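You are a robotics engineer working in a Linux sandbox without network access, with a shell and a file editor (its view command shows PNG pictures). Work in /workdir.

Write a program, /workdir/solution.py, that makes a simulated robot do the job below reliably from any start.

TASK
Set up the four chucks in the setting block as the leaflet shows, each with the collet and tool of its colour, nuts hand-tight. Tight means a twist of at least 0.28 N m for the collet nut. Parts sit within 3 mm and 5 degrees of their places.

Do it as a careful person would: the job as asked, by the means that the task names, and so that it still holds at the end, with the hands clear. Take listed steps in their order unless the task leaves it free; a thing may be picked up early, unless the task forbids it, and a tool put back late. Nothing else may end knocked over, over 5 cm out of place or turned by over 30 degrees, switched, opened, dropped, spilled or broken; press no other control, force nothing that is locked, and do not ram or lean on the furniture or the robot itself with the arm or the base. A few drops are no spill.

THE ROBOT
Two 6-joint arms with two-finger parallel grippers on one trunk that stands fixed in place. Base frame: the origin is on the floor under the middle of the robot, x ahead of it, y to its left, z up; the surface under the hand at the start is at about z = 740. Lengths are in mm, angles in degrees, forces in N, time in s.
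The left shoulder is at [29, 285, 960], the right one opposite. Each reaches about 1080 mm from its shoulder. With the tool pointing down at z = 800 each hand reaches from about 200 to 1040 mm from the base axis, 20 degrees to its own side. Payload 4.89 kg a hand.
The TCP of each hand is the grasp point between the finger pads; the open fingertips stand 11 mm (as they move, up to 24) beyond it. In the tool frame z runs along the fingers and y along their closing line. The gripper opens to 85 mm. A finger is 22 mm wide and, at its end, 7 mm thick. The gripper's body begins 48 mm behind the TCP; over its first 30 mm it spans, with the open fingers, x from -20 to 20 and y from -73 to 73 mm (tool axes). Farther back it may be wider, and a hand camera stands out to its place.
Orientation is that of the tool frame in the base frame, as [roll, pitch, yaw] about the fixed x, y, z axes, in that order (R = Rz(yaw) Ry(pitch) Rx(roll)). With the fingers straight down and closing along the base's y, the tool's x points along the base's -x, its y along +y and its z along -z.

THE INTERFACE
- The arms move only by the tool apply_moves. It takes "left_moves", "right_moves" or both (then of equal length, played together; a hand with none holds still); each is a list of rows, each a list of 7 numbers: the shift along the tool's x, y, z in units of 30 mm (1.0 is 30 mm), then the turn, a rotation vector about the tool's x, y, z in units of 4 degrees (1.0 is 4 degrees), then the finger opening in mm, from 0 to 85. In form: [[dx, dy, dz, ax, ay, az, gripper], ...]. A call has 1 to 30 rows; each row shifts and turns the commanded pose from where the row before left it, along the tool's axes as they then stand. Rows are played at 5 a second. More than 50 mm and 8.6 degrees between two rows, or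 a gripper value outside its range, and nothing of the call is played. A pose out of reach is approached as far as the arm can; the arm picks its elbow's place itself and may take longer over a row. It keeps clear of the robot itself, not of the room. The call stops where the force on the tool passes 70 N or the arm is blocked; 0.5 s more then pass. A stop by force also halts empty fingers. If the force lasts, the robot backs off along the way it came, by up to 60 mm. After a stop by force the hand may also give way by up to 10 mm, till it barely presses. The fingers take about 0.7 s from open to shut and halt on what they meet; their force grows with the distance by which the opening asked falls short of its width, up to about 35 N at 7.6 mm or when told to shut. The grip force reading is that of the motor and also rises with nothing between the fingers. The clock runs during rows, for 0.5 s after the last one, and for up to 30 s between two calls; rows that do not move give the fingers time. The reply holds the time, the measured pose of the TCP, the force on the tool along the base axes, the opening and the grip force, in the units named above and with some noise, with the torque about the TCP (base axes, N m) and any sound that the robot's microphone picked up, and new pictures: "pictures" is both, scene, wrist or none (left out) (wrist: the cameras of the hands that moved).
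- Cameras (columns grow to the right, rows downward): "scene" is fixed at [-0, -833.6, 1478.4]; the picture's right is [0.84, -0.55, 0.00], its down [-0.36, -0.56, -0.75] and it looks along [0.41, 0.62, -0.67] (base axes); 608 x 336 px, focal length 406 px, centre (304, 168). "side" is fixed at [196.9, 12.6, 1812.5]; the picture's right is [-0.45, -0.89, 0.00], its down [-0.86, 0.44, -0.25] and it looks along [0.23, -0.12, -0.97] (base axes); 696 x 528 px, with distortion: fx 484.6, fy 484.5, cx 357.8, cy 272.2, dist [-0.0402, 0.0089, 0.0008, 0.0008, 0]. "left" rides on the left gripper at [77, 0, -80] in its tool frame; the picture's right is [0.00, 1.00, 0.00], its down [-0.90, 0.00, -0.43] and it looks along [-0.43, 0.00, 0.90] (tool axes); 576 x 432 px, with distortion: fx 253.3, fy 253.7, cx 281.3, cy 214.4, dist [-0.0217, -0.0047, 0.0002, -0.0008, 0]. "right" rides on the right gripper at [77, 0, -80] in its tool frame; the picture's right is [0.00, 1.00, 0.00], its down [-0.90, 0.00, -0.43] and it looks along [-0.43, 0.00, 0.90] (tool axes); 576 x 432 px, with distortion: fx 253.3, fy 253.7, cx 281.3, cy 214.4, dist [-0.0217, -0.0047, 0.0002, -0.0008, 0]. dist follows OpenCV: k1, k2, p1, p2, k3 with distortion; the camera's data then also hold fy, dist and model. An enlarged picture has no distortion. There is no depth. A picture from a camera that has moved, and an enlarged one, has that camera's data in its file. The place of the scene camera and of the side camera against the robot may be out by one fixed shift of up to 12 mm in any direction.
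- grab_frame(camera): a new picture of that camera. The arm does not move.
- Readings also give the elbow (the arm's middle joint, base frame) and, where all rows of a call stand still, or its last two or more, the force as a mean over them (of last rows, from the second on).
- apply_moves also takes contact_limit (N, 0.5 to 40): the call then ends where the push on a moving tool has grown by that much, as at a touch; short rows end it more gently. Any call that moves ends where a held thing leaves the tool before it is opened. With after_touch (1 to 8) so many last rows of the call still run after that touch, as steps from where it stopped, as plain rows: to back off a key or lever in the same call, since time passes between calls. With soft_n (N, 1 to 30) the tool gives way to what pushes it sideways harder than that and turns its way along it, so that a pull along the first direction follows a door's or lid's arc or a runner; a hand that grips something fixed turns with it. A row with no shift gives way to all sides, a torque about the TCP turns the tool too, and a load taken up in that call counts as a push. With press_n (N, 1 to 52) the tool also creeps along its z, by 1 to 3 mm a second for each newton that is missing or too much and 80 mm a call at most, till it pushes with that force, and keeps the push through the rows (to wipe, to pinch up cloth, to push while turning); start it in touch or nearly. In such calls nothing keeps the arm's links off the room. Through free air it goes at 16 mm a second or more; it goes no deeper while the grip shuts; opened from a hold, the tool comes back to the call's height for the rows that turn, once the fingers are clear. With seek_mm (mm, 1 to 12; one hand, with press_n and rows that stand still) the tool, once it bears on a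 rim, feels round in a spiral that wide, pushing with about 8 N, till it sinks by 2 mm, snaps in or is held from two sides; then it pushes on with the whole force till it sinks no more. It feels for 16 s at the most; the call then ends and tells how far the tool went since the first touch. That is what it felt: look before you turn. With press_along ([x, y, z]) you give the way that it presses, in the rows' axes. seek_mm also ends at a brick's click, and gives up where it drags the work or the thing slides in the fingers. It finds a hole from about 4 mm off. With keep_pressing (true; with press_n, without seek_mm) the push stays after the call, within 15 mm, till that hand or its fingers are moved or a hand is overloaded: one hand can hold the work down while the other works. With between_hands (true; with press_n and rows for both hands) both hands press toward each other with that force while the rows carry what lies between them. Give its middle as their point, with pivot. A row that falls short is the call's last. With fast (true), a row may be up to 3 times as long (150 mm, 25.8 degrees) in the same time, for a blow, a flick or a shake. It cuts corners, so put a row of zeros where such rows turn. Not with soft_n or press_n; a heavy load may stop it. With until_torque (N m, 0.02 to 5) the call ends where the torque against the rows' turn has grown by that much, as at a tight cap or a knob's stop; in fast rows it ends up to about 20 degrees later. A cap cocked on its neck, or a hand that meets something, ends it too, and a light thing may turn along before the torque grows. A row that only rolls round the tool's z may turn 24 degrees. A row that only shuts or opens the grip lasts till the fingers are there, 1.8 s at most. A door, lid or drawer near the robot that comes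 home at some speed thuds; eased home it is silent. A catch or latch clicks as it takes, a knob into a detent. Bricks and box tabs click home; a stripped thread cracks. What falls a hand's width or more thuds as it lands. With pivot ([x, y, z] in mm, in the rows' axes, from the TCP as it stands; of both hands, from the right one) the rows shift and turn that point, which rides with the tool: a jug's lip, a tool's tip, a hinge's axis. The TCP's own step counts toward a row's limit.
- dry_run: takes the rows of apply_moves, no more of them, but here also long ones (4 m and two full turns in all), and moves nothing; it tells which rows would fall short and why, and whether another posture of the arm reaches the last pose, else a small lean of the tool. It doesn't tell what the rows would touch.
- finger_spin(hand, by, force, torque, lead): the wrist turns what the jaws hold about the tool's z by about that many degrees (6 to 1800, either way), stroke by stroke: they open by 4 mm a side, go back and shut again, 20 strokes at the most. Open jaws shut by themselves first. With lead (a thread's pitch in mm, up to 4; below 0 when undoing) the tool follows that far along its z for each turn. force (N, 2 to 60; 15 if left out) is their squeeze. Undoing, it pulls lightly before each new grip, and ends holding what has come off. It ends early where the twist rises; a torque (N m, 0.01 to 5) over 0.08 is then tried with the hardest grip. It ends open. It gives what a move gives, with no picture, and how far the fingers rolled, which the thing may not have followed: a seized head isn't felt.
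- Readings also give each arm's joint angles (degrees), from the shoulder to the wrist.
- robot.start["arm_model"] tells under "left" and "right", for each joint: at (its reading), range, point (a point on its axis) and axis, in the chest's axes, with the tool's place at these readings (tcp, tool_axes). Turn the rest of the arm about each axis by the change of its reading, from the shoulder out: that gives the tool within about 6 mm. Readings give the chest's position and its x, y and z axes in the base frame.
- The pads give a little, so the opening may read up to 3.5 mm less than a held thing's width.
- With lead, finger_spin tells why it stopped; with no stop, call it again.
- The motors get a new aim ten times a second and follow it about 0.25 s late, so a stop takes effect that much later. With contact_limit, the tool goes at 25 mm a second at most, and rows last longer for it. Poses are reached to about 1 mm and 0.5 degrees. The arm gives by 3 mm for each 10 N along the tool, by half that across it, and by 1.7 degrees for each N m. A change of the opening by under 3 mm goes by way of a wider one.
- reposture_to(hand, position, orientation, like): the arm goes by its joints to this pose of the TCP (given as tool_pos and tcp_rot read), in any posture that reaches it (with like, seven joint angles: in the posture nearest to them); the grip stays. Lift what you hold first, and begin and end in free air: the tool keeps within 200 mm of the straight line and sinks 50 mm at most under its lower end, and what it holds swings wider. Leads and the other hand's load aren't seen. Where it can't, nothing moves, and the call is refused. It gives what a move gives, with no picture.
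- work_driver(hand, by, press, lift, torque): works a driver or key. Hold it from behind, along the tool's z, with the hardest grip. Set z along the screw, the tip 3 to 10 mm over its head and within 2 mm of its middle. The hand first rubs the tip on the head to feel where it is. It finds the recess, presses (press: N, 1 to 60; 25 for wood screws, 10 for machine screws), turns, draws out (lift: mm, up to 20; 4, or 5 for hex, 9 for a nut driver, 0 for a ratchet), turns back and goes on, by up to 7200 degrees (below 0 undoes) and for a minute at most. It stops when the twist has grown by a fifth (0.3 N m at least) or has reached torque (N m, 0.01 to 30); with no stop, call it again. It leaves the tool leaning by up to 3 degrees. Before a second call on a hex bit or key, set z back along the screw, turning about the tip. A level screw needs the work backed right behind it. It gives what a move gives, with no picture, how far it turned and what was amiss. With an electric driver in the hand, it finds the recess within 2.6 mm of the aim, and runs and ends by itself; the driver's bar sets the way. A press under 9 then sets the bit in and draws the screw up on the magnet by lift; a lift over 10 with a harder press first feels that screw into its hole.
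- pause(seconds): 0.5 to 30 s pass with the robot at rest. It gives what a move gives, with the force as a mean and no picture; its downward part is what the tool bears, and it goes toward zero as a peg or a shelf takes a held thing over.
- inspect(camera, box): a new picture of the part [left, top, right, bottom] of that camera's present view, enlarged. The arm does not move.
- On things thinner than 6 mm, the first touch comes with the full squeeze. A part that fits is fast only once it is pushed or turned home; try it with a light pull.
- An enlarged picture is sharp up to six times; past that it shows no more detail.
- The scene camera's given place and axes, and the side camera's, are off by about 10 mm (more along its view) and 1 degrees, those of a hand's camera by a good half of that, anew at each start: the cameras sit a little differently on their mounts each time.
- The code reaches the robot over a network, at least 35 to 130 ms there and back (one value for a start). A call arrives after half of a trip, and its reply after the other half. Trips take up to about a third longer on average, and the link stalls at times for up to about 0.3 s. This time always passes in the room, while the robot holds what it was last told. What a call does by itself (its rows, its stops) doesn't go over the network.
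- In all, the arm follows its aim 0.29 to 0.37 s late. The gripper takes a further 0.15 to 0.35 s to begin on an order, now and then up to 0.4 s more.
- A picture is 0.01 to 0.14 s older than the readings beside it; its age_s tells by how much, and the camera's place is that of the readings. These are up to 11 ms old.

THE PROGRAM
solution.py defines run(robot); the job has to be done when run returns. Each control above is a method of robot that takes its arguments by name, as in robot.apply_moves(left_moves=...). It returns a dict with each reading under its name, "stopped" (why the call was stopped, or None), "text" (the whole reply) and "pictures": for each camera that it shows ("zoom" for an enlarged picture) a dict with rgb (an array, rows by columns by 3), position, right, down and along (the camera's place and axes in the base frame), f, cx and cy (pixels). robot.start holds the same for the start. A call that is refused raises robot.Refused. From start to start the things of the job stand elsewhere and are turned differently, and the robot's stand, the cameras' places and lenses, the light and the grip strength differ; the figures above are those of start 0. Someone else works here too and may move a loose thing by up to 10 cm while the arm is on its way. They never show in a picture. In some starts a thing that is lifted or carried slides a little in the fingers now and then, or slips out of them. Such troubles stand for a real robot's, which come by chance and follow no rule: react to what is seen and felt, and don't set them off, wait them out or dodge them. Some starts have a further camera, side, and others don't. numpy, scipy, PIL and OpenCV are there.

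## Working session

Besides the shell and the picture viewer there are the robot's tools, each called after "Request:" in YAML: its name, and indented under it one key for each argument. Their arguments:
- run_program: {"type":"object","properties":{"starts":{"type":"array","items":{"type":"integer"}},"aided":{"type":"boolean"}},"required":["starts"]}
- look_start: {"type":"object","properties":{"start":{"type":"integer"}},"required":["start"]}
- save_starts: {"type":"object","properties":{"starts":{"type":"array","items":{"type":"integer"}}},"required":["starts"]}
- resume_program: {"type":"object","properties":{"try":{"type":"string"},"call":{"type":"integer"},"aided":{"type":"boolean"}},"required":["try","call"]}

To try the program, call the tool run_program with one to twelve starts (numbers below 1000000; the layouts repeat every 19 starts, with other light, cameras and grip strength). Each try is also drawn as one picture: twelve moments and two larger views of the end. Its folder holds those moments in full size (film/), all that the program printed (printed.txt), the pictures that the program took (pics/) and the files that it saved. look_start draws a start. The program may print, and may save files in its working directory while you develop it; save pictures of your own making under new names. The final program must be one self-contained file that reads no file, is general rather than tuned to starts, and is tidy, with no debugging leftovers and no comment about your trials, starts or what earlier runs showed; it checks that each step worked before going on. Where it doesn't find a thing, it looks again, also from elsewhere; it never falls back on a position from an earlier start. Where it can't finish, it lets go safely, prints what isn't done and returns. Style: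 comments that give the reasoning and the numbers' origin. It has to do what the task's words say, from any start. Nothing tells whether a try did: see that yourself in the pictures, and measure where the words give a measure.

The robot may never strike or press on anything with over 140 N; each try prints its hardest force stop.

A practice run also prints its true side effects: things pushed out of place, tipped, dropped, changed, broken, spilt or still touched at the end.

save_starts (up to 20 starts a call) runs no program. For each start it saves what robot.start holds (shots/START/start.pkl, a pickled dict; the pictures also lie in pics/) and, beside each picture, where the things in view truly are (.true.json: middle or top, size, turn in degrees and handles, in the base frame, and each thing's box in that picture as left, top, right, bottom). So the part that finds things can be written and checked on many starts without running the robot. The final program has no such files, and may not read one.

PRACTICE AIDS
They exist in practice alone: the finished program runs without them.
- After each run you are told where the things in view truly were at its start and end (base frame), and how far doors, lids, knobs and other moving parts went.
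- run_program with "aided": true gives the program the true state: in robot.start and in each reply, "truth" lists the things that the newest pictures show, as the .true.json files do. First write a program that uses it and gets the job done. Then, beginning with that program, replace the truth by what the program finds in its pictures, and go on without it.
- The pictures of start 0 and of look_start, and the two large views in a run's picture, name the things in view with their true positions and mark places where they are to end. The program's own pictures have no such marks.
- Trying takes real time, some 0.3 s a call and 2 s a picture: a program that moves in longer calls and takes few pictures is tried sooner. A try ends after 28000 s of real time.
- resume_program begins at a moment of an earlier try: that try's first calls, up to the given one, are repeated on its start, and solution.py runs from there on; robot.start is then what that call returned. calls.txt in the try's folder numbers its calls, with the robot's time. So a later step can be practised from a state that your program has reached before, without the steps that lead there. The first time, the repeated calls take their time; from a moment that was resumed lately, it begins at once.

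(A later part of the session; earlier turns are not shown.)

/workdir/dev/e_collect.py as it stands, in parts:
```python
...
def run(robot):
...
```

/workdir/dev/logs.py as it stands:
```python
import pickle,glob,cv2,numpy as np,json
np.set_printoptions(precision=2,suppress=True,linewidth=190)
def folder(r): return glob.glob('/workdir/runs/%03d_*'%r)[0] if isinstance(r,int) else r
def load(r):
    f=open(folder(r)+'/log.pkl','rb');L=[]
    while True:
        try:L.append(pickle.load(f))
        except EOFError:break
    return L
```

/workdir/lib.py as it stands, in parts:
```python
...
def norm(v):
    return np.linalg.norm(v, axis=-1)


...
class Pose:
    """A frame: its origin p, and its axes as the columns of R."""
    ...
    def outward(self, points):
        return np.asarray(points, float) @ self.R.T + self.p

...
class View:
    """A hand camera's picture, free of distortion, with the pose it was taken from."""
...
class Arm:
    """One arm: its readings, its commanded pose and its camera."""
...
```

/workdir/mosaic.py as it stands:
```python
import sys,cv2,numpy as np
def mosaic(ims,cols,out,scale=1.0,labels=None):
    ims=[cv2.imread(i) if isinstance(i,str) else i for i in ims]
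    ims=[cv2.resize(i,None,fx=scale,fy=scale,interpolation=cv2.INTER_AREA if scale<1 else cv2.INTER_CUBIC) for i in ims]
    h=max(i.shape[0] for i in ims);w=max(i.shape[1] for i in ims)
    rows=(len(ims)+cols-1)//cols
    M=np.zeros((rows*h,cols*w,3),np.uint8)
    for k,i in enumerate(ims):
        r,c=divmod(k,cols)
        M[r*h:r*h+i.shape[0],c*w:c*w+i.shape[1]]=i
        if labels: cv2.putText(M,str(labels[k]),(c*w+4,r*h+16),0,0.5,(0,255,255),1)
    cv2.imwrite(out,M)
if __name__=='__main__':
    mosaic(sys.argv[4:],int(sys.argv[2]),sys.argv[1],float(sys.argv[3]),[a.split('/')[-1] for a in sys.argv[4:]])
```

Request:
run_program:
  starts: [0,2,3,4,10,11,13,14,15,16,17,18]
  aided: true

```text
start 0: the program ran to its end; ended at 164 s after 212 calls; force stops 0; side effects: none; picture: runs/006_start0/film.png
truly, at the start (base frame, mm): red-ringed chuck middle [418.0, 207.0, 797.0], turned -162.0 degrees; red collet middle [566.0, -613.0, 757.0], turned -141.0 degrees; red-collared touch stylus middle [490.0, -558.0, 788.0], turned -90.0 degrees; yellow-ringed chuck middle [336.0, -86.0, 797.0], turned 100.0 degrees; yellow collet middle [424.0, -606.0, 757.0], turned -65.0 degrees; yellow-collared twist drill middle [490.0, -516.0, 793.0], turned -90.0 degrees; green-ringed chuck middle [462.0, -82.0, 760.0], turned -89.0 degrees; green collet middle [321.0, -152.0, 751.0], turned -88.0 degrees; green-collared reamer middle [490.0, -432.0, 791.0], turned -90.0 degrees; blue-ringed chuck middle [379.0, -163.0, 760.0], turned -65.0 degrees; blue collet middle [337.0, -295.0, 757.0], turned -77.0 degrees; blue-collared countersink middle [499.0, -354.0, 780.0], turned 18.0 degrees; collet nut middle [585.0, 151.0, 752.0], turned -78.0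 degrees; collet nut middle [491.0, -272.0, 752.0], turned -174.0 degrees; collet nut middle [588.0, 29.0, 752.0], turned 103.0 degrees; collet nut middle [470.0, -206.0, 752.0], turned -82.0 degrees
truly, at the end (base frame, mm): red-ringed chuck middle [418.0, 207.0, 797.0], turned -162.0 degrees; red collet middle [566.0, -613.0, 757.0], turned -141.0 degrees; red-collared touch stylus middle [490.0, -558.0, 788.0], turned -90.0 degrees; yellow-ringed chuck middle [336.0, -86.0, 797.0], turned 100.0 degrees; yellow collet middle [424.0, -606.0, 757.0], turned -65.0 degrees; yellow-collared twist drill middle [490.0, -516.0, 793.0], turned -90.0 degrees; green-ringed chuck middle [462.0, -82.0, 760.0], turned -89.0 degrees; green collet middle [321.0, -152.0, 751.0], turned -88.0 degrees; green-collared reamer middle [490.0, -432.0, 791.0], turned -90.0 degrees; blue-ringed chuck middle [379.0, -163.0, 760.0], turned -65.0 degrees; blue collet middle [337.0, -295.0, 757.0], turned -77.0 degrees; blue-collared countersink middle [499.0, -354.0, 780.0], turned 18.0 degrees; collet nut middle [585.0, 151.0, 752.0], turned -78.0 degrees; collet nut middle [491.0, -272.0, 752.0], turned -174.0 degrees; collet nut middle [588.0, 29.0, 752.0], turned 103.0 degrees; collet nut middle [470.0, -206.0, 752.0], turned -82.0 degrees

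start 2: the program ran to its end; ended at 178 s after 217 calls; force stops 0; side effects: none; picture: runs/006_start2/film.png
truly, at the start (base frame, mm): red-ringed chuck middle [304.0, 235.0, 797.0], turned 10.0 degrees; red collet middle [288.0, -217.0, 757.0], turned 69.0 degrees; red-collared touch stylus middle [440.0, -408.0, 788.0], turned -90.0 degrees; yellow-ringed chuck middle [325.0, 30.0, 797.0], turned 178.0 degrees; yellow collet middle [311.0, -135.0, 757.0], turned -23.0 degrees; yellow-collared twist drill middle [440.0, -366.0, 793.0], turned -90.0 degrees; green-ringed chuck middle [467.0, 75.0, 760.0], turned -171.0 degrees; green collet middle [308.0, -463.0, 757.0], turned -135.0 degrees; green-collared reamer middle [440.0, -282.0, 791.0], turned -90.0 degrees; blue-ringed chuck middle [440.0, -114.0, 763.0], turned 33.0 degrees; blue collet middle [579.0, -363.0, 757.0], turned 118.0 degrees; blue-collared countersink middle [452.0, -40.0, 780.0], turned 71.0 degrees; collet nut middle [424.0, 22.0, 752.0], turned -65.0 degrees; collet nut middle [567.0, 215.0, 752.0], turned 162.0 degrees; collet nut middle [366.0, -120.0, 752.0], turned -88.0 degrees; collet nut middle [435.0, -211.0, 752.0], turned -133.0 degrees
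truly, at the end (base frame, mm): red-ringed chuck middle [304.0, 235.0, 797.0], turned 10.0 degrees; red collet middle [288.0, -217.0, 757.0], turned 69.0 degrees; red-collared touch stylus middle [440.0, -408.0, 788.0], turned -90.0 degrees; yellow-ringed chuck middle [325.0, 30.0, 797.0], turned 178.0 degrees; yellow collet middle [311.0, -135.0, 757.0], turned -23.0 degrees; yellow-collared twist drill middle [440.0, -366.0, 793.0], turned -90.0 degrees; green-ringed chuck middle [467.0, 75.0, 760.0], turned -171.0 degrees; green collet middle [308.0, -463.0, 757.0], turned -135.0 degrees; green-collared reamer middle [440.0, -282.0, 791.0], turned -90.0 degrees; blue-ringed chuck middle [440.0, -114.0, 763.0], turned 33.0 degrees; blue collet middle [579.0, -363.0, 757.0], turned 118.0 degrees; blue-collared countersink middle [452.0, -40.0, 780.0], turned 71.0 degrees; collet nut middle [424.0, 22.0, 752.0], turned -65.0 degrees; collet nut middle [567.0, 215.0, 752.0], turned 162.0 degrees; collet nut middle [366.0, -120.0, 752.0], turned -88.0 degrees; collet nut middle [435.0, -211.0, 752.0], turned -133.0 degrees

start 3: the program ran to its end; ended at 172 s after 228 calls; force stops 0; side effects: none; picture: runs/006_start3/film.png
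truly, at the start (base frame, mm): red-ringed chuck middle [422.0, -208.0, 797.0], turned -76.0 degrees; red collet middle [240.0, -325.0, 757.0], turned 56.0 degrees; red-collared touch stylus middle [390.0, -558.0, 788.0], turned -90.0 degrees; yellow-ringed chuck middle [337.0, -151.0, 760.0], turned -24.0 degrees; yellow collet middle [348.0, -607.0, 757.0], turned 118.0 degrees; yellow-collared twist drill middle [390.0, -516.0, 793.0], turned -90.0 degrees; green-ringed chuck middle [246.0, 114.0, 797.0], turned -73.0 degrees; green collet middle [249.0, -512.0, 757.0], turned -75.0 degrees; green-collared reamer middle [390.0, -432.0, 791.0], turned -90.0 degrees; blue-ringed chuck middle [389.0, -71.0, 760.0], turned 97.0 degrees; blue collet middle [428.0, -635.0, 757.0], turned 47.0 degrees; blue-collared countersink middle [231.0, -395.0, 780.0], turned -11.0 degrees; collet nut middle [529.0, 171.0, 752.0], turned 107.0 degrees; collet nut middle [327.0, -258.0, 752.0], turned -140.0 degrees; collet nut middle [362.0, -349.0, 752.0], turned -176.0 degrees; collet nut middle [255.0, -171.0, 752.0], turned -148.0 degrees
truly, at the end (base frame, mm): red-ringed chuck middle [422.0, -208.0, 797.0], turned -76.0 degrees; red collet middle [240.0, -325.0, 757.0], turned 56.0 degrees; red-collared touch stylus middle [390.0, -558.0, 788.0], turned -90.0 degrees; yellow-ringed chuck middle [337.0, -151.0, 760.0], turned -24.0 degrees; yellow collet middle [348.0, -607.0, 757.0], turned 118.0 degrees; yellow-collared twist drill middle [390.0, -516.0, 793.0], turned -90.0 degrees; green-ringed chuck middle [246.0, 114.0, 797.0], turned -73.0 degrees; green collet middle [249.0, -512.0, 757.0], turned -75.0 degrees; green-collared reamer middle [390.0, -432.0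, 791.0], turned -90.0 degrees; blue-ringed chuck middle [389.0, -71.0, 760.0], turned 97.0 degrees; blue collet middle [428.0, -635.0, 757.0], turned 47.0 degrees; blue-collared countersink middle [231.0, -395.0, 780.0], turned -11.0 degrees; collet nut middle [529.0, 171.0, 752.0], turned 107.0 degrees; collet nut middle [327.0, -258.0, 752.0], turned -140.0 degrees; collet nut middle [362.0, -349.0, 752.0], turned -176.0 degrees; collet nut middle [255.0, -171.0, 752.0], turned -148.0 degrees

start 4: the program ran to its end; ended at 174 s after 214 calls; force stops 0; side effects: none; picture: runs/006_start4/film.png
truly, at the start (base frame, mm): red-ringed chuck middle [562.0, 214.0, 797.0], turned 126.0 degrees; red collet middle [420.0, -327.0, 757.0], turned -12.0 degrees; red-collared touch stylus middle [440.0, -508.0, 788.0], turned -90.0 degrees; yellow-ringed chuck middle [295.0, 53.0, 797.0], turned 122.0 degrees; yellow collet middle [506.0, -425.0, 757.0], turned -13.0 degrees; yellow-collared twist drill middle [440.0, -466.0, 793.0], turned -90.0 degrees; green-ringed chuck middle [573.0, 51.0, 797.0], turned 67.0 degrees; green collet middle [273.0, -284.0, 757.0], turned 150.0 degrees; green-collared reamer middle [440.0, -382.0, 791.0], turned -90.0 degrees; blue-ringed chuck middle [345.0, -26.0, 760.0], turned 9.0 degrees; blue collet middle [452.0, -243.0, 757.0], turned -170.0 degrees; blue-collared countersink middle [443.0, -175.0, 780.0], turned 128.0 degrees; collet nut middle [339.0, -98.0, 752.0], turned 20.0 degrees; collet nut middle [375.0, -182.0, 752.0], turned 57.0 degrees; collet nut middle [296.0, -207.0, 752.0], turned -132.0 degrees; collet nut middle [425.0, -95.0, 752.0], turned -168.0 degrees
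truly, at the end (base frame, mm): red-ringed chuck middle [562.0, 214.0, 797.0], turned 126.0 degrees; red collet middle [420.0, -327.0, 757.0], turned -12.0 degrees; red-collared touch stylus middle [440.0, -508.0, 788.0], turned -90.0 degrees; yellow-ringed chuck middle [295.0, 53.0, 797.0], turned 122.0 degrees; yellow collet middle [506.0, -425.0, 757.0], turned -13.0 degrees; yellow-collared twist drill middle [440.0, -466.0, 793.0], turned -90.0 degrees; green-ringed chuck middle [573.0, 51.0, 797.0], turned 67.0 degrees; green collet middle [273.0, -284.0, 757.0], turned 150.0 degrees; green-collared reamer middle [440.0, -382.0, 791.0], turned -90.0 degrees; blue-ringed chuck middle [345.0, -26.0, 760.0], turned 9.0 degrees; blue collet middle [452.0, -243.0, 757.0], turned -170.0 degrees; blue-collared countersink middle [443.0, -175.0, 780.0], turned 128.0 degrees; collet nut middle [339.0, -98.0, 752.0], turned 20.0 degrees; collet nut middle [375.0, -182.0, 752.0], turned 57.0 degrees; collet nut middle [296.0, -207.0, 752.0], turned -132.0 degrees; collet nut middle [425.0, -95.0, 752.0], turned -168.0 degrees

start 10: the program ran to its end; ended at 177 s after 222 calls; force stops 0; side effects: none; picture: runs/006_start10/film.png
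truly, at the start (base frame, mm): red-ringed chuck middle [256.0, 206.0, 797.0], turned -102.0 degrees; red collet middle [284.0, -483.0, 757.0], turned -13.0 degrees; red-collared touch stylus middle [390.0, -458.0, 788.0], turned -90.0 degrees; yellow-ringed chuck middle [249.0, 135.0, 797.0], turned -119.0 degrees; yellow collet middle [582.0, -360.0, 757.0], turned -152.0 degrees; yellow-collared twist drill middle [390.0, -416.0, 793.0], turned -90.0 degrees; green-ringed chuck middle [313.0, -150.0, 797.0], turned -87.0 degrees; green collet middle [448.0, -459.0, 757.0], turned 178.0 degrees; green-collared reamer middle [390.0, -332.0, 791.0], turned -90.0 degrees; blue-ringed chuck middle [487.0, 54.0, 800.0], turned -121.0 degrees; blue collet middle [231.0, -153.0, 757.0], turned 1.0 degrees; blue-collared countersink middle [236.0, -311.0, 780.0], turned -53.0 degrees; collet nut middle [380.0, -22.0, 752.0], turned -93.0 degrees; collet nut middle [305.0, -215.0, 752.0], turned 163.0 degrees; collet nut middle [304.0, -44.0, 752.0], turned 51.0 degrees; collet nut middle [391.0, -230.0, 752.0], turned 100.0 degrees
truly, at the end (base frame, mm): red-ringed chuck middle [256.0, 206.0, 797.0], turned -102.0 degrees; red collet middle [284.0, -483.0, 757.0], turned -13.0 degrees; red-collared touch stylus middle [390.0, -458.0, 788.0], turned -90.0 degrees; yellow-ringed chuck middle [249.0, 135.0, 797.0], turned -119.0 degrees; yellow collet middle [582.0, -360.0, 757.0], turned -152.0 degrees; yellow-collared twist drill middle [390.0, -416.0, 793.0], turned -90.0 degrees; green-ringed chuck middle [313.0, -150.0, 797.0], turned -87.0 degrees; green collet middle [448.0, -459.0, 757.0], turned 178.0 degrees; green-collared reamer middle [390.0, -332.0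, 791.0], turned -90.0 degrees; blue-ringed chuck middle [487.0, 54.0, 800.0], turned -121.0 degrees; blue collet middle [231.0, -153.0, 757.0], turned 1.0 degrees; blue-collared countersink middle [236.0, -311.0, 780.0], turned -53.0 degrees; collet nut middle [380.0, -22.0, 752.0], turned -93.0 degrees; collet nut middle [305.0, -215.0, 752.0], turned 163.0 degrees; collet nut middle [304.0, -44.0, 752.0], turned 51.0 degrees; collet nut middle [391.0, -230.0, 752.0], turned 100.0 degrees

start 11: the program ran to its end; ended at 174 s after 215 calls; force stops 0; side effects: none; picture: runs/006_start11/film.png
truly, at the start (base frame, mm): red-ringed chuck middle [582.0, 311.0, 797.0], turned 116.0 degrees; red collet middle [500.0, -345.0, 757.0], turned -179.0 degrees; red-collared touch stylus middle [440.0, -358.0, 788.0], turned -90.0 degrees; yellow-ringed chuck middle [295.0, 268.0, 797.0], turned 126.0 degrees; yellow collet middle [523.0, -244.0, 757.0], turned 64.0 degrees; yellow-collared twist drill middle [440.0, -316.0, 793.0], turned -90.0 degrees; green-ringed chuck middle [466.0, 411.0, 797.0], turned 27.0 degrees; green collet middle [397.0, 20.0, 751.0], turned -22.0 degrees; green-collared reamer middle [440.0, -232.0, 791.0], turned -90.0 degrees; blue-ringed chuck middle [401.0, 63.0, 761.0], turned -31.0 degrees; blue collet middle [282.0, -292.0, 757.0], turned 16.0 degrees; blue-collared countersink middle [482.0, -150.0, 780.0], turned 29.0 degrees; collet nut middle [308.0, 97.0, 752.0], turned 136.0 degrees; collet nut middle [358.0, 18.0, 752.0], turned -81.0 degrees; collet nut middle [438.0, -45.0, 752.0], turned 159.0 degrees; collet nut middle [408.0, -129.0, 752.0], turned -22.0 degrees
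truly, at the end (base frame, mm): red-ringed chuck middle [582.0, 311.0, 797.0], turned 116.0 degrees; red collet middle [500.0, -345.0, 757.0], turned -179.0 degrees; red-collared touch stylus middle [440.0, -358.0, 788.0], turned -90.0 degrees; yellow-ringed chuck middle [295.0, 268.0, 797.0], turned 126.0 degrees; yellow collet middle [523.0, -244.0, 757.0], turned 64.0 degrees; yellow-collared twist drill middle [440.0, -316.0, 793.0], turned -90.0 degrees; green-ringed chuck middle [466.0, 411.0, 797.0], turned 27.0 degrees; green collet middle [397.0, 20.0, 751.0], turned -22.0 degrees; green-collared reamer middle [440.0, -232.0, 791.0], turned -90.0 degrees; blue-ringed chuck middle [401.0, 63.0, 761.0], turned -31.0 degrees; blue collet middle [282.0, -292.0, 757.0], turned 16.0 degrees; blue-collared countersink middle [482.0, -150.0, 780.0], turned 29.0 degrees; collet nut middle [308.0, 97.0, 752.0], turned 136.0 degrees; collet nut middle [358.0, 18.0, 752.0], turned -81.0 degrees; collet nut middle [438.0, -45.0, 752.0], turned 159.0 degrees; collet nut middle [408.0, -129.0, 752.0], turned -22.0 degrees

start 13: the program ran to its end; ended at 167 s after 214 calls; force stops 0; side effects: none; picture: runs/006_start13/film.png
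truly, at the start (base frame, mm): red-ringed chuck middle [489.0, 245.0, 797.0], turned 150.0 degrees; red collet middle [433.0, -590.0, 757.0], turned 74.0 degrees; red-collared touch stylus middle [390.0, -558.0, 788.0], turned -90.0 degrees; yellow-ringed chuck middle [496.0, 118.0, 760.0], turned 90.0 degrees; yellow collet middle [286.0, -252.0, 757.0], turned 44.0 degrees; yellow-collared twist drill middle [390.0, -516.0, 793.0], turned -90.0 degrees; green-ringed chuck middle [406.0, -61.0, 797.0], turned -156.0 degrees; green collet middle [373.0, -249.0, 757.0], turned -33.0 degrees; green-collared reamer middle [390.0, -432.0, 791.0], turned -90.0 degrees; blue-ringed chuck middle [382.0, 170.0, 797.0], turned -107.0 degrees; blue collet middle [266.0, -325.0, 757.0], turned -174.0 degrees; blue-collared countersink middle [500.0, -467.0, 780.0], turned 113.0 degrees; collet nut middle [498.0, 23.0, 752.0], turned -53.0 degrees; collet nut middle [240.0, -52.0, 752.0], turned -24.0 degrees; collet nut middle [299.0, -124.0, 752.0], turned -168.0 degrees; collet nut middle [372.0, -177.0, 752.0], turned -31.0 degrees
truly, at the end (base frame, mm): red-ringed chuck middle [489.0, 245.0, 797.0], turned 150.0 degrees; red collet middle [433.0, -590.0, 757.0], turned 74.0 degrees; red-collared touch stylus middle [390.0, -558.0, 788.0], turned -90.0 degrees; yellow-ringed chuck middle [496.0, 118.0, 760.0], turned 90.0 degrees; yellow collet middle [286.0, -252.0, 757.0], turned 44.0 degrees; yellow-collared twist drill middle [390.0, -516.0, 793.0], turned -90.0 degrees; green-ringed chuck middle [406.0, -61.0, 797.0], turned -156.0 degrees; green collet middle [373.0, -249.0, 757.0], turned -33.0 degrees; green-collared reamer middle [390.0, -432.0, 791.0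], turned -90.0 degrees; blue-ringed chuck middle [382.0, 170.0, 797.0], turned -107.0 degrees; blue collet middle [266.0, -325.0, 757.0], turned -174.0 degrees; blue-collared countersink middle [500.0, -467.0, 780.0], turned 113.0 degrees; collet nut middle [498.0, 23.0, 752.0], turned -53.0 degrees; collet nut middle [240.0, -52.0, 752.0], turned -24.0 degrees; collet nut middle [299.0, -124.0, 752.0], turned -168.0 degrees; collet nut middle [372.0, -177.0, 752.0], turned -31.0 degrees

start 14: the program ran to its end; ended at 173 s after 213 calls; force stops 0; side effects: none; picture: runs/006_start14/film.png
truly, at the start (base frame, mm): red-ringed chuck middle [707.0, 191.0, 797.0], turned -16.0 degrees; red collet middle [407.0, -37.0, 757.0], turned 69.0 degrees; red-collared touch stylus middle [540.0, -408.0, 788.0], turned -90.0 degrees; yellow-ringed chuck middle [418.0, 354.0, 797.0], turned 145.0 degrees; yellow collet middle [525.0, -486.0, 757.0], turned 87.0 degrees; yellow-collared twist drill middle [540.0, -366.0, 793.0], turned -90.0 degrees; green-ringed chuck middle [705.0, 113.0, 797.0], turned 114.0 degrees; green collet middle [546.0, -47.0, 757.0], turned -3.0 degrees; green-collared reamer middle [540.0, -282.0, 791.0], turned -90.0 degrees; blue-ringed chuck middle [565.0, 21.0, 797.0], turned 69.0 degrees; blue collet middle [631.0, -474.0, 757.0], turned -117.0 degrees; blue-collared countersink middle [528.0, -159.0, 780.0], turned -43.0 degrees; collet nut middle [438.0, -134.0, 752.0], turned 114.0 degrees; collet nut middle [383.0, 155.0, 752.0], turned 175.0 degrees; collet nut middle [467.0, 24.0, 752.0], turned -79.0 degrees; collet nut middle [698.0, -319.0, 752.0], turned 61.0 degrees
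truly, at the end (base frame, mm): red-ringed chuck middle [707.0, 191.0, 797.0], turned -16.0 degrees; red collet middle [407.0, -37.0, 757.0], turned 69.0 degrees; red-collared touch stylus middle [540.0, -408.0, 788.0], turned -90.0 degrees; yellow-ringed chuck middle [418.0, 354.0, 797.0], turned 145.0 degrees; yellow collet middle [525.0, -486.0, 757.0], turned 87.0 degrees; yellow-collared twist drill middle [540.0, -366.0, 793.0], turned -90.0 degrees; green-ringed chuck middle [705.0, 113.0, 797.0], turned 114.0 degrees; green collet middle [546.0, -47.0, 757.0], turned -3.0 degrees; green-collared reamer middle [540.0, -282.0, 791.0], turned -90.0 degrees; blue-ringed chuck middle [565.0, 21.0, 797.0], turned 69.0 degrees; blue collet middle [631.0, -474.0, 757.0], turned -117.0 degrees; blue-collared countersink middle [528.0, -159.0, 780.0], turned -43.0 degrees; collet nut middle [438.0, -134.0, 752.0], turned 114.0 degrees; collet nut middle [383.0, 155.0, 752.0], turned 175.0 degrees; collet nut middle [467.0, 24.0, 752.0], turned -79.0 degrees; collet nut middle [698.0, -319.0, 752.0], turned 61.0 degrees

start 15: the program ran to its end; ended at 185 s after 225 calls; force stops 0; side effects: none; picture: runs/006_start15/film.png
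truly, at the start (base frame, mm): red-ringed chuck middle [529.0, 208.0, 797.0], turned 81.0 degrees; red collet middle [241.0, -642.0, 757.0], turned 148.0 degrees; red-collared touch stylus middle [390.0, -558.0, 788.0], turned -90.0 degrees; yellow-ringed chuck middle [533.0, -3.0, 797.0], turned 176.0 degrees; yellow collet middle [318.0, -158.0, 757.0], turned -148.0 degrees; yellow-collared twist drill middle [390.0, -516.0, 793.0], turned -90.0 degrees; green-ringed chuck middle [558.0, 107.0, 797.0], turned 11.0 degrees; green collet middle [374.0, -187.0, 757.0], turned 37.0 degrees; green-collared reamer middle [390.0, -432.0, 791.0], turned -90.0 degrees; blue-ringed chuck middle [318.0, 230.0, 797.0], turned -169.0 degrees; blue collet middle [248.0, -470.0, 757.0], turned 164.0 degrees; blue-collared countersink middle [259.0, -351.0, 780.0], turned 76.0 degrees; collet nut middle [324.0, -75.0, 752.0], turned -74.0 degrees; collet nut middle [417.0, -266.0, 752.0], turned -81.0 degrees; collet nut middle [393.0, -374.0, 752.0], turned -12.0 degrees; collet nut middle [316.0, -252.0, 752.0], turned -34.0 degrees
truly, at the end (base frame, mm): red-ringed chuck middle [529.0, 208.0, 797.0], turned 81.0 degrees; red collet middle [241.0, -642.0, 757.0], turned 148.0 degrees; red-collared touch stylus middle [390.0, -558.0, 788.0], turned -90.0 degrees; yellow-ringed chuck middle [533.0, -3.0, 797.0], turned 176.0 degrees; yellow collet middle [318.0, -158.0, 757.0], turned -148.0 degrees; yellow-collared twist drill middle [390.0, -516.0, 793.0], turned -90.0 degrees; green-ringed chuck middle [558.0, 107.0, 797.0], turned 11.0 degrees; green collet middle [374.0, -187.0, 757.0], turned 37.0 degrees; green-collared reamer middle [390.0, -432.0, 791.0],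 turned -90.0 degrees; blue-ringed chuck middle [318.0, 230.0, 797.0], turned -169.0 degrees; blue collet middle [248.0, -470.0, 757.0], turned 164.0 degrees; blue-collared countersink middle [259.0, -351.0, 780.0], turned 76.0 degrees; collet nut middle [324.0, -75.0, 752.0], turned -74.0 degrees; collet nut middle [417.0, -266.0, 752.0], turned -81.0 degrees; collet nut middle [393.0, -374.0, 752.0], turned -12.0 degrees; collet nut middle [316.0, -252.0, 752.0], turned -34.0 degrees

start 16: the program ran to its end; ended at 165 s after 214 calls; force stops 0; side effects: none; picture: runs/006_start16/film.png
truly, at the start (base frame, mm): red-ringed chuck middle [473.0, -19.0, 797.0], turned -160.0 degrees; red collet middle [390.0, -278.0, 757.0], turned 98.0 degrees; red-collared touch stylus middle [440.0, -508.0, 788.0], turned -90.0 degrees; yellow-ringed chuck middle [302.0, 129.0, 797.0], turned -143.0 degrees; yellow collet middle [439.0, -321.0, 757.0], turned -6.0 degrees; yellow-collared twist drill middle [440.0, -466.0, 793.0], turned -90.0 degrees; green-ringed chuck middle [519.0, 261.0, 760.0], turned 172.0 degrees; green collet middle [563.0, -459.0, 757.0], turned 58.0 degrees; green-collared reamer middle [440.0, -382.0, 791.0], turned -90.0 degrees; blue-ringed chuck middle [409.0, -199.0, 797.0], turned -71.0 degrees; blue collet middle [474.0, -246.0, 757.0], turned -42.0 degrees; blue-collared countersink middle [400.0, -451.0, 780.0], turned 109.0 degrees; collet nut middle [309.0, -46.0, 752.0], turned -123.0 degrees; collet nut middle [522.0, 65.0, 752.0], turned 66.0 degrees; collet nut middle [335.0, -216.0, 752.0], turned 141.0 degrees; collet nut middle [314.0, -120.0, 752.0], turned -20.0 degrees
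truly, at the end (base frame, mm): red-ringed chuck middle [473.0, -19.0, 797.0], turned -160.0 degrees; red collet middle [390.0, -278.0, 757.0], turned 98.0 degrees; red-collared touch stylus middle [440.0, -508.0, 788.0], turned -90.0 degrees; yellow-ringed chuck middle [302.0, 129.0, 797.0], turned -143.0 degrees; yellow collet middle [439.0, -321.0, 757.0], turned -6.0 degrees; yellow-collared twist drill middle [440.0, -466.0, 793.0], turned -90.0 degrees; green-ringed chuck middle [519.0, 261.0, 760.0], turned 172.0 degrees; green collet middle [563.0, -459.0, 757.0], turned 58.0 degrees; green-collared reamer middle [440.0, -382.0, 791.0], turned -90.0 degrees; blue-ringed chuck middle [409.0, -199.0, 797.0], turned -71.0 degrees; blue collet middle [474.0, -246.0, 757.0], turned -42.0 degrees; blue-collared countersink middle [400.0, -451.0, 780.0], turned 109.0 degrees; collet nut middle [309.0, -46.0, 752.0], turned -123.0 degrees; collet nut middle [522.0, 65.0, 752.0], turned 66.0 degrees; collet nut middle [335.0, -216.0, 752.0], turned 141.0 degrees; collet nut middle [314.0, -120.0, 752.0], turned -20.0 degrees

start 17: the program ran to its end; ended at 175 s after 216 calls; force stops 0; side effects: none; picture: runs/006_start17/film.png
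truly, at the start (base frame, mm): red-ringed chuck middle [662.0, 158.0, 797.0], turned 74.0 degrees; red collet middle [676.0, 51.0, 757.0], turned 13.0 degrees; red-collared touch stylus middle [740.0, -308.0, 788.0], turned -90.0 degrees; yellow-ringed chuck middle [600.0, 302.0, 797.0], turned 56.0 degrees; yellow collet middle [867.0, -312.0, 757.0], turned 112.0 degrees; yellow-collared twist drill middle [740.0, -266.0, 793.0], turned -90.0 degrees; green-ringed chuck middle [786.0, 446.0, 760.0], turned -176.0 degrees; green collet middle [717.0, -123.0, 757.0], turned -42.0 degrees; green-collared reamer middle [740.0, -182.0, 791.0], turned -90.0 degrees; blue-ringed chuck middle [742.0, 124.0, 797.0], turned -99.0 degrees; blue collet middle [810.0, -242.0, 757.0], turned 104.0 degrees; blue-collared countersink middle [591.0, -318.0, 780.0], turned 84.0 degrees; collet nut middle [714.0, 461.0, 752.0], turned -104.0 degrees; collet nut middle [726.0, -58.0, 752.0], turned -74.0 degrees; collet nut middle [635.0, -31.0, 752.0], turned -57.0 degrees; collet nut middle [648.0, -369.0, 752.0], turned -28.0 degrees
truly, at the end (base frame, mm): red-ringed chuck middle [662.0, 158.0, 797.0], turned 74.0 degrees; red collet middle [676.0, 51.0, 757.0], turned 13.0 degrees; red-collared touch stylus middle [740.0, -308.0, 788.0], turned -90.0 degrees; yellow-ringed chuck middle [600.0, 302.0, 797.0], turned 56.0 degrees; yellow collet middle [867.0, -312.0, 757.0], turned 112.0 degrees; yellow-collared twist drill middle [740.0, -266.0, 793.0], turned -90.0 degrees; green-ringed chuck middle [786.0, 446.0, 760.0], turned -176.0 degrees; green collet middle [717.0, -123.0, 757.0], turned -42.0 degrees; green-collared reamer middle [740.0, -182.0, 791.0], turned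 -90.0 degrees; blue-ringed chuck middle [742.0, 124.0, 797.0], turned -99.0 degrees; blue collet middle [810.0, -242.0, 757.0], turned 104.0 degrees; blue-collared countersink middle [591.0, -318.0, 780.0], turned 84.0 degrees; collet nut middle [714.0, 461.0, 752.0], turned -104.0 degrees; collet nut middle [726.0, -58.0, 752.0], turned -74.0 degrees; collet nut middle [635.0, -31.0, 752.0], turned -57.0 degrees; collet nut middle [648.0, -369.0, 752.0], turned -28.0 degrees

start 18: the program ran to its end; ended at 175 s after 215 calls; force stops 0; side effects: none; picture: runs/006_start18/film.png
truly, at the start (base frame, mm): red-ringed chuck middle [786.0, 142.0, 797.0], turned 119.0 degrees; red collet middle [740.0, -355.0, 757.0], turned 105.0 degrees; red-collared touch stylus middle [640.0, -408.0, 788.0], turned -90.0 degrees; yellow-ringed chuck middle [504.0, 90.0, 797.0], turned 34.0 degrees; yellow collet middle [618.0, -162.0, 757.0], turned 28.0 degrees; yellow-collared twist drill middle [640.0, -366.0, 793.0], turned -90.0 degrees; green-ringed chuck middle [648.0, 351.0, 760.0], turned 168.0 degrees; green collet middle [491.0, -41.0, 757.0], turned 119.0 degrees; green-collared reamer middle [640.0, -282.0, 791.0], turned -90.0 degrees; blue-ringed chuck middle [615.0, 24.0, 760.0], turned 84.0 degrees; blue collet middle [630.0, -215.0, 757.0], turned -16.0 degrees; blue-collared countersink middle [760.0, -288.0, 780.0], turned 87.0 degrees; collet nut middle [531.0, -136.0, 752.0], turned 113.0 degrees; collet nut middle [613.0, -75.0, 752.0], turned -92.0 degrees; collet nut middle [569.0, -15.0, 752.0], turned -77.0 degrees; collet nut middle [496.0, -320.0, 752.0], turned -149.0 degrees
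truly, at the end (base frame, mm): red-ringed chuck middle [786.0, 142.0, 797.0], turned 119.0 degrees; red collet middle [740.0, -355.0, 757.0], turned 105.0 degrees; red-collared touch stylus middle [640.0, -408.0, 788.0], turned -90.0 degrees; yellow-ringed chuck middle [504.0, 90.0, 797.0], turned 34.0 degrees; yellow collet middle [618.0, -162.0, 757.0], turned 28.0 degrees; yellow-collared twist drill middle [640.0, -366.0, 793.0], turned -90.0 degrees; green-ringed chuck middle [648.0, 351.0, 760.0], turned 168.0 degrees; green collet middle [491.0, -41.0, 757.0], turned 119.0 degrees; green-collared reamer middle [640.0, -282.0, 791.0], turned -90.0 degrees; blue-ringed chuck middle [615.0, 24.0, 760.0], turned 84.0 degrees; blue collet middle [630.0, -215.0, 757.0], turned -16.0 degrees; blue-collared countersink middle [760.0, -288.0, 780.0], turned 87.0 degrees; collet nut middle [531.0, -136.0, 752.0], turned 113.0 degrees; collet nut middle [613.0, -75.0, 752.0], turned -92.0 degrees; collet nut middle [569.0, -15.0, 752.0], turned -77.0 degrees; collet nut middle [496.0, -320.0, 752.0], turned -149.0 degrees
```

```bash
cd /workdir; wc -l runs/006*/out.txt; cat runs/006*/out.txt | head -20; du -sh runs; df -h . | tail -1
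```

```text
  0 runs/006_start0/out.txt
  2 runs/006_start10/out.txt
  0 runs/006_start11/out.txt
  1 runs/006_start13/out.txt
  0 runs/006_start14/out.txt
  3 runs/006_start15/out.txt
  0 runs/006_start16/out.txt
  0 runs/006_start17/out.txt
  0 runs/006_start18/out.txt
  0 runs/006_start2/out.txt
  6 runs/006_start3/out.txt
  0 runs/006_start4/out.txt
 12 total
cannot right [ 212.12930893 -334.87069107  935.78450405]
cannot right [ 251.88142874 -450.88142874  937.79859897]
cannot right [ 233.88142874 -357.11857126  937.79859897]
cannot right [ 235.12930893 -374.87069107  935.78450405]
cannot right [ 215.88142874 -502.11857126  937.79859897]
cannot right [ 215.88142874 -437.88142874  937.79859897]
cannot right [ 207.88142874 -357.11857126  937.79859897]
cannot right [ 207.12930893 -371.12930893  935.78450405]
cannot right [ 207.12930893 -418.87069107  935.78450405]
cannot right [ 234.60979227 -414.28682045  936.00712566]
cannot right [ 216.88142874 -479.88142874  937.79859897]
cannot right [ 216.88142874 -544.11857126  937.79859897]
443M	runs
/dev/vda        252G  1.9G   80G   3% /
```

```bash
cd /workdir; cat >> dev/logs.py <<'E'
import sys; sys.path.insert(0,'/workdir')
import lib
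class Rb:
    Refused=Exception
class Run:
    """Rebuilds the arms and every hand-camera View of a recorded run."""
    def __init__(s,r):
        s.dir=folder(r); s.L=load(r); s.robot=Rb(); s.robot.start=s.L[0][3]
        s.arms={h:lib.Arm(s.robot,h) for h in('left','right')}
        s.shots={}; s.notes=[]; last=s.robot.start; s.replies={}
        for n,name,kw,o in s.L:
            if name=='note': s.notes.append((n,kw,o)); continue
            if 'left_tool_pos' in o: last=o
            s.replies[n]=last
            if name in('grab_frame','inspect') and kw['camera'] in s.arms:
                c=list(o['pictures'])[0]; s.shots[n]=(kw['camera'],c,o['pictures'][c],last)
    def bgr(s,n): return cv2.imread('%s/pics/%03d_%s.png'%(s.dir,n,s.shots[n][1]))
    def view(s,n):
        h,c,p,rep=s.shots[n]; a=s.arms[h]; a.reply=rep
        b=s.bgr(n); v=lib.View(dict(p,rgb=b[:,:,::-1]),a); v.bgr=b; v.n=n
        return v
    def tagged(s,tag): return [(n,d) for n,t,d in s.notes if t==tag]
    def views(s,tag): return [s.view(n) for n,d in s.tagged(tag)]
E
cat > t1.py <<'E'
import sys;sys.path.insert(0,'dev')
from logs import *
from lib import *
from mosaic import mosaic
import collections
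rows=[]
for d in sorted(glob.glob('runs/006*')):
    r=Run(d); print(d[9:],round(r.L[0][3]['wall']%1e4),round([x for x in r.L if x[1]!='note'][-1][3]['wall']%1e4),end='; ')
    for n,x in r.tagged('dry'):
        P=Pose(x['p'],x['R']); b=np.array([60,-420])
        pts=P.outward(np.array([[0,0,0],[77,0,-80],[0,0,-142],[0,0,-242]]))
        t=x['text']; why='ok' if 'every' in t else t.split('(')[1].split(':')[1].split(';')[0]+(' LAST' if 'row %d:'%x['n'] in t else ' path')
        rows.append((x['hand'],why,norm(pts[:,:2]-b).round(),x['p'].round(),x['joints'].round()))
print()
print(collections.Counter((a,b) for a,b,*_ in rows))
R=[r for r in rows if r[0]=='right']
print('closest ok'); 
for r in sorted([r for r in R if r[1]=='ok'],key=lambda r:r[2].min())[:10]: print(*r)
print('farthest bad')
for r in sorted([r for r in R if r[1]!='ok'],key=lambda r:-r[2].min())[:10]: print(*r)
for r in [r for r in rows if r[0]=='left' and r[1]!='ok'][:8]: print(*r)
E
python3 t1.py
```

```text
start0 7337 7640; start10 7415 7698; start11 7287 7599; start13 7291 7603; start14 7429 7698; start15 7296 7626; start16 7343 7652; start17 7420 7698; start18 7350 7655; start2 7418 7702; start3 7292 7607; start4 7340 7650; 
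Counter({('right', 'ok'): 236, ('left', ' the arm would meet the other arm path'): 58, ('left', 'ok'): 44, ('right', " the arm would meet the robot's body LAST"): 40, ('left', ' the arm would meet the other arm LAST'): 24, ('right', " the arm would meet the robot's body path"): 7})
closest ok
right ok [207. 131. 207. 207.] [ 251. -339.  865.] [-17. -46. 158. 113.  90. -48.]
right ok [167. 132. 201. 243.] [ 226. -436.  865.] [  0. -23. 159. 124. 129.  37.]
right ok [175. 144. 238. 291.] [ 231. -457.  810.] [-13.  -2. 154. 129. 123.  13.]
right ok [191. 146. 239. 272.] [ 238. -491.  865.] [-47. -25. 150. 110. 103. -32.]
right ok [197. 159. 242. 275.] [ 256. -400.  775.] [-17.  -2. 158. 141. 104. -48.]
right ok [182. 166. 231. 265.] [ 240. -447.  865.] [-40. -27. 150. 105.  99.  14.]
right ok [239. 168. 239. 239.] [ 235. -584.  865.] [-77. -33. 155. 122.  90. -15.]
right ok [212. 170. 254. 284.] [ 264. -477.  775.] [-53.  -3. 156. 133.  91. -57.]
right ok [215. 176. 215. 215.] [ 275. -426.  865.] [-40. -42. 158. 115.  90. -89.]
right ok [190. 179. 265. 323.] [ 243. -366.  810.] [-27.  -0. 146. 106.  91. -67.]
farthest bad
right  the arm would meet the robot's body LAST [270. 318. 270. 270.] [ 247. -615.  775.] [-76.  -0. 160. 160.  90.  93.]
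right  the arm would meet the robot's body LAST [330. 326. 285. 269.] [ 289. -658.  810.] [-104.   -2.  159.  140.   53. -153.]
right  the arm would meet the robot's body LAST [253. 329. 253. 253.] [ 267. -275.  810.] [  3. -16. 160. 144.  90. 159.]
right  the arm would meet the robot's body LAST [251. 313. 251. 251.] [ 236. -241.  810.] [  13.  -17.  160.  143.   90. -172.]
right  the arm would meet the robot's body LAST [272. 286. 249. 252.] [ 220. -201.  865.] [-13. -25. 154.  99.  62.  49.]
right  the arm would meet the robot's body LAST [248. 292. 248. 248.] [ 216. -227.  810.] [ 18. -17. 160. 143.  90.  85.]
right  the arm would meet the robot's body LAST [248. 278. 248. 248.] [ 227. -236.  810.] [  15.  -17.  160.  143.   90. -138.]
right  the arm would meet the robot's body LAST [287. 312. 253. 247.] [ 300. -579.  810.] [-99. -11. 161. 124.  58.  67.]
right  the arm would meet the robot's body LAST [246. 275. 246. 246.] [ 218. -609.  810.] [ -83.  -18.  161.  143.   90. -137.]
right  the arm would meet the robot's body LAST [244. 319. 244. 244.] [ 231. -246.  810.] [ 12. -18. 161. 143.  90. 161.]
left  the arm would meet the other arm LAST [240. 165. 240. 240.] [ 275. -313.  810.] [ 64.  47.  73. 120.  90.  80.]
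left  the arm would meet the other arm path [188. 281. 239. 287.] [ 245. -391.  775.] [ 60.  54.  86. 171.  64. -81.]
left  the arm would meet the other arm path [175. 186. 157. 174.] [ 235. -413.  810.] [  71.   53.   83.  175.   96. -166.]
left  the arm would meet the other arm path [251. 275. 251. 251.] [ 245. -250.  865.] [ 63.  35.  85. 121.  90.   6.]
left  the arm would meet the other arm path [345. 295. 261. 206.] [ 248. -131.  865.] [ 72.  32.  96. 113. 127.  63.]
left  the arm would meet the other arm LAST [232. 308. 232. 232.] [ 236. -270.  810.] [ 65.  41.  84. 125.  90. -84.]
left  the arm would meet the other arm path [210. 277. 210. 210.] [ 239. -310.  865.] [ 66.  42.  73. 115.  90. -48.]
left  the arm would meet the other arm LAST [237. 308. 237. 237.] [ 244. -271.  865.] [  64.   38.   81.  119.   90. -103.]
```

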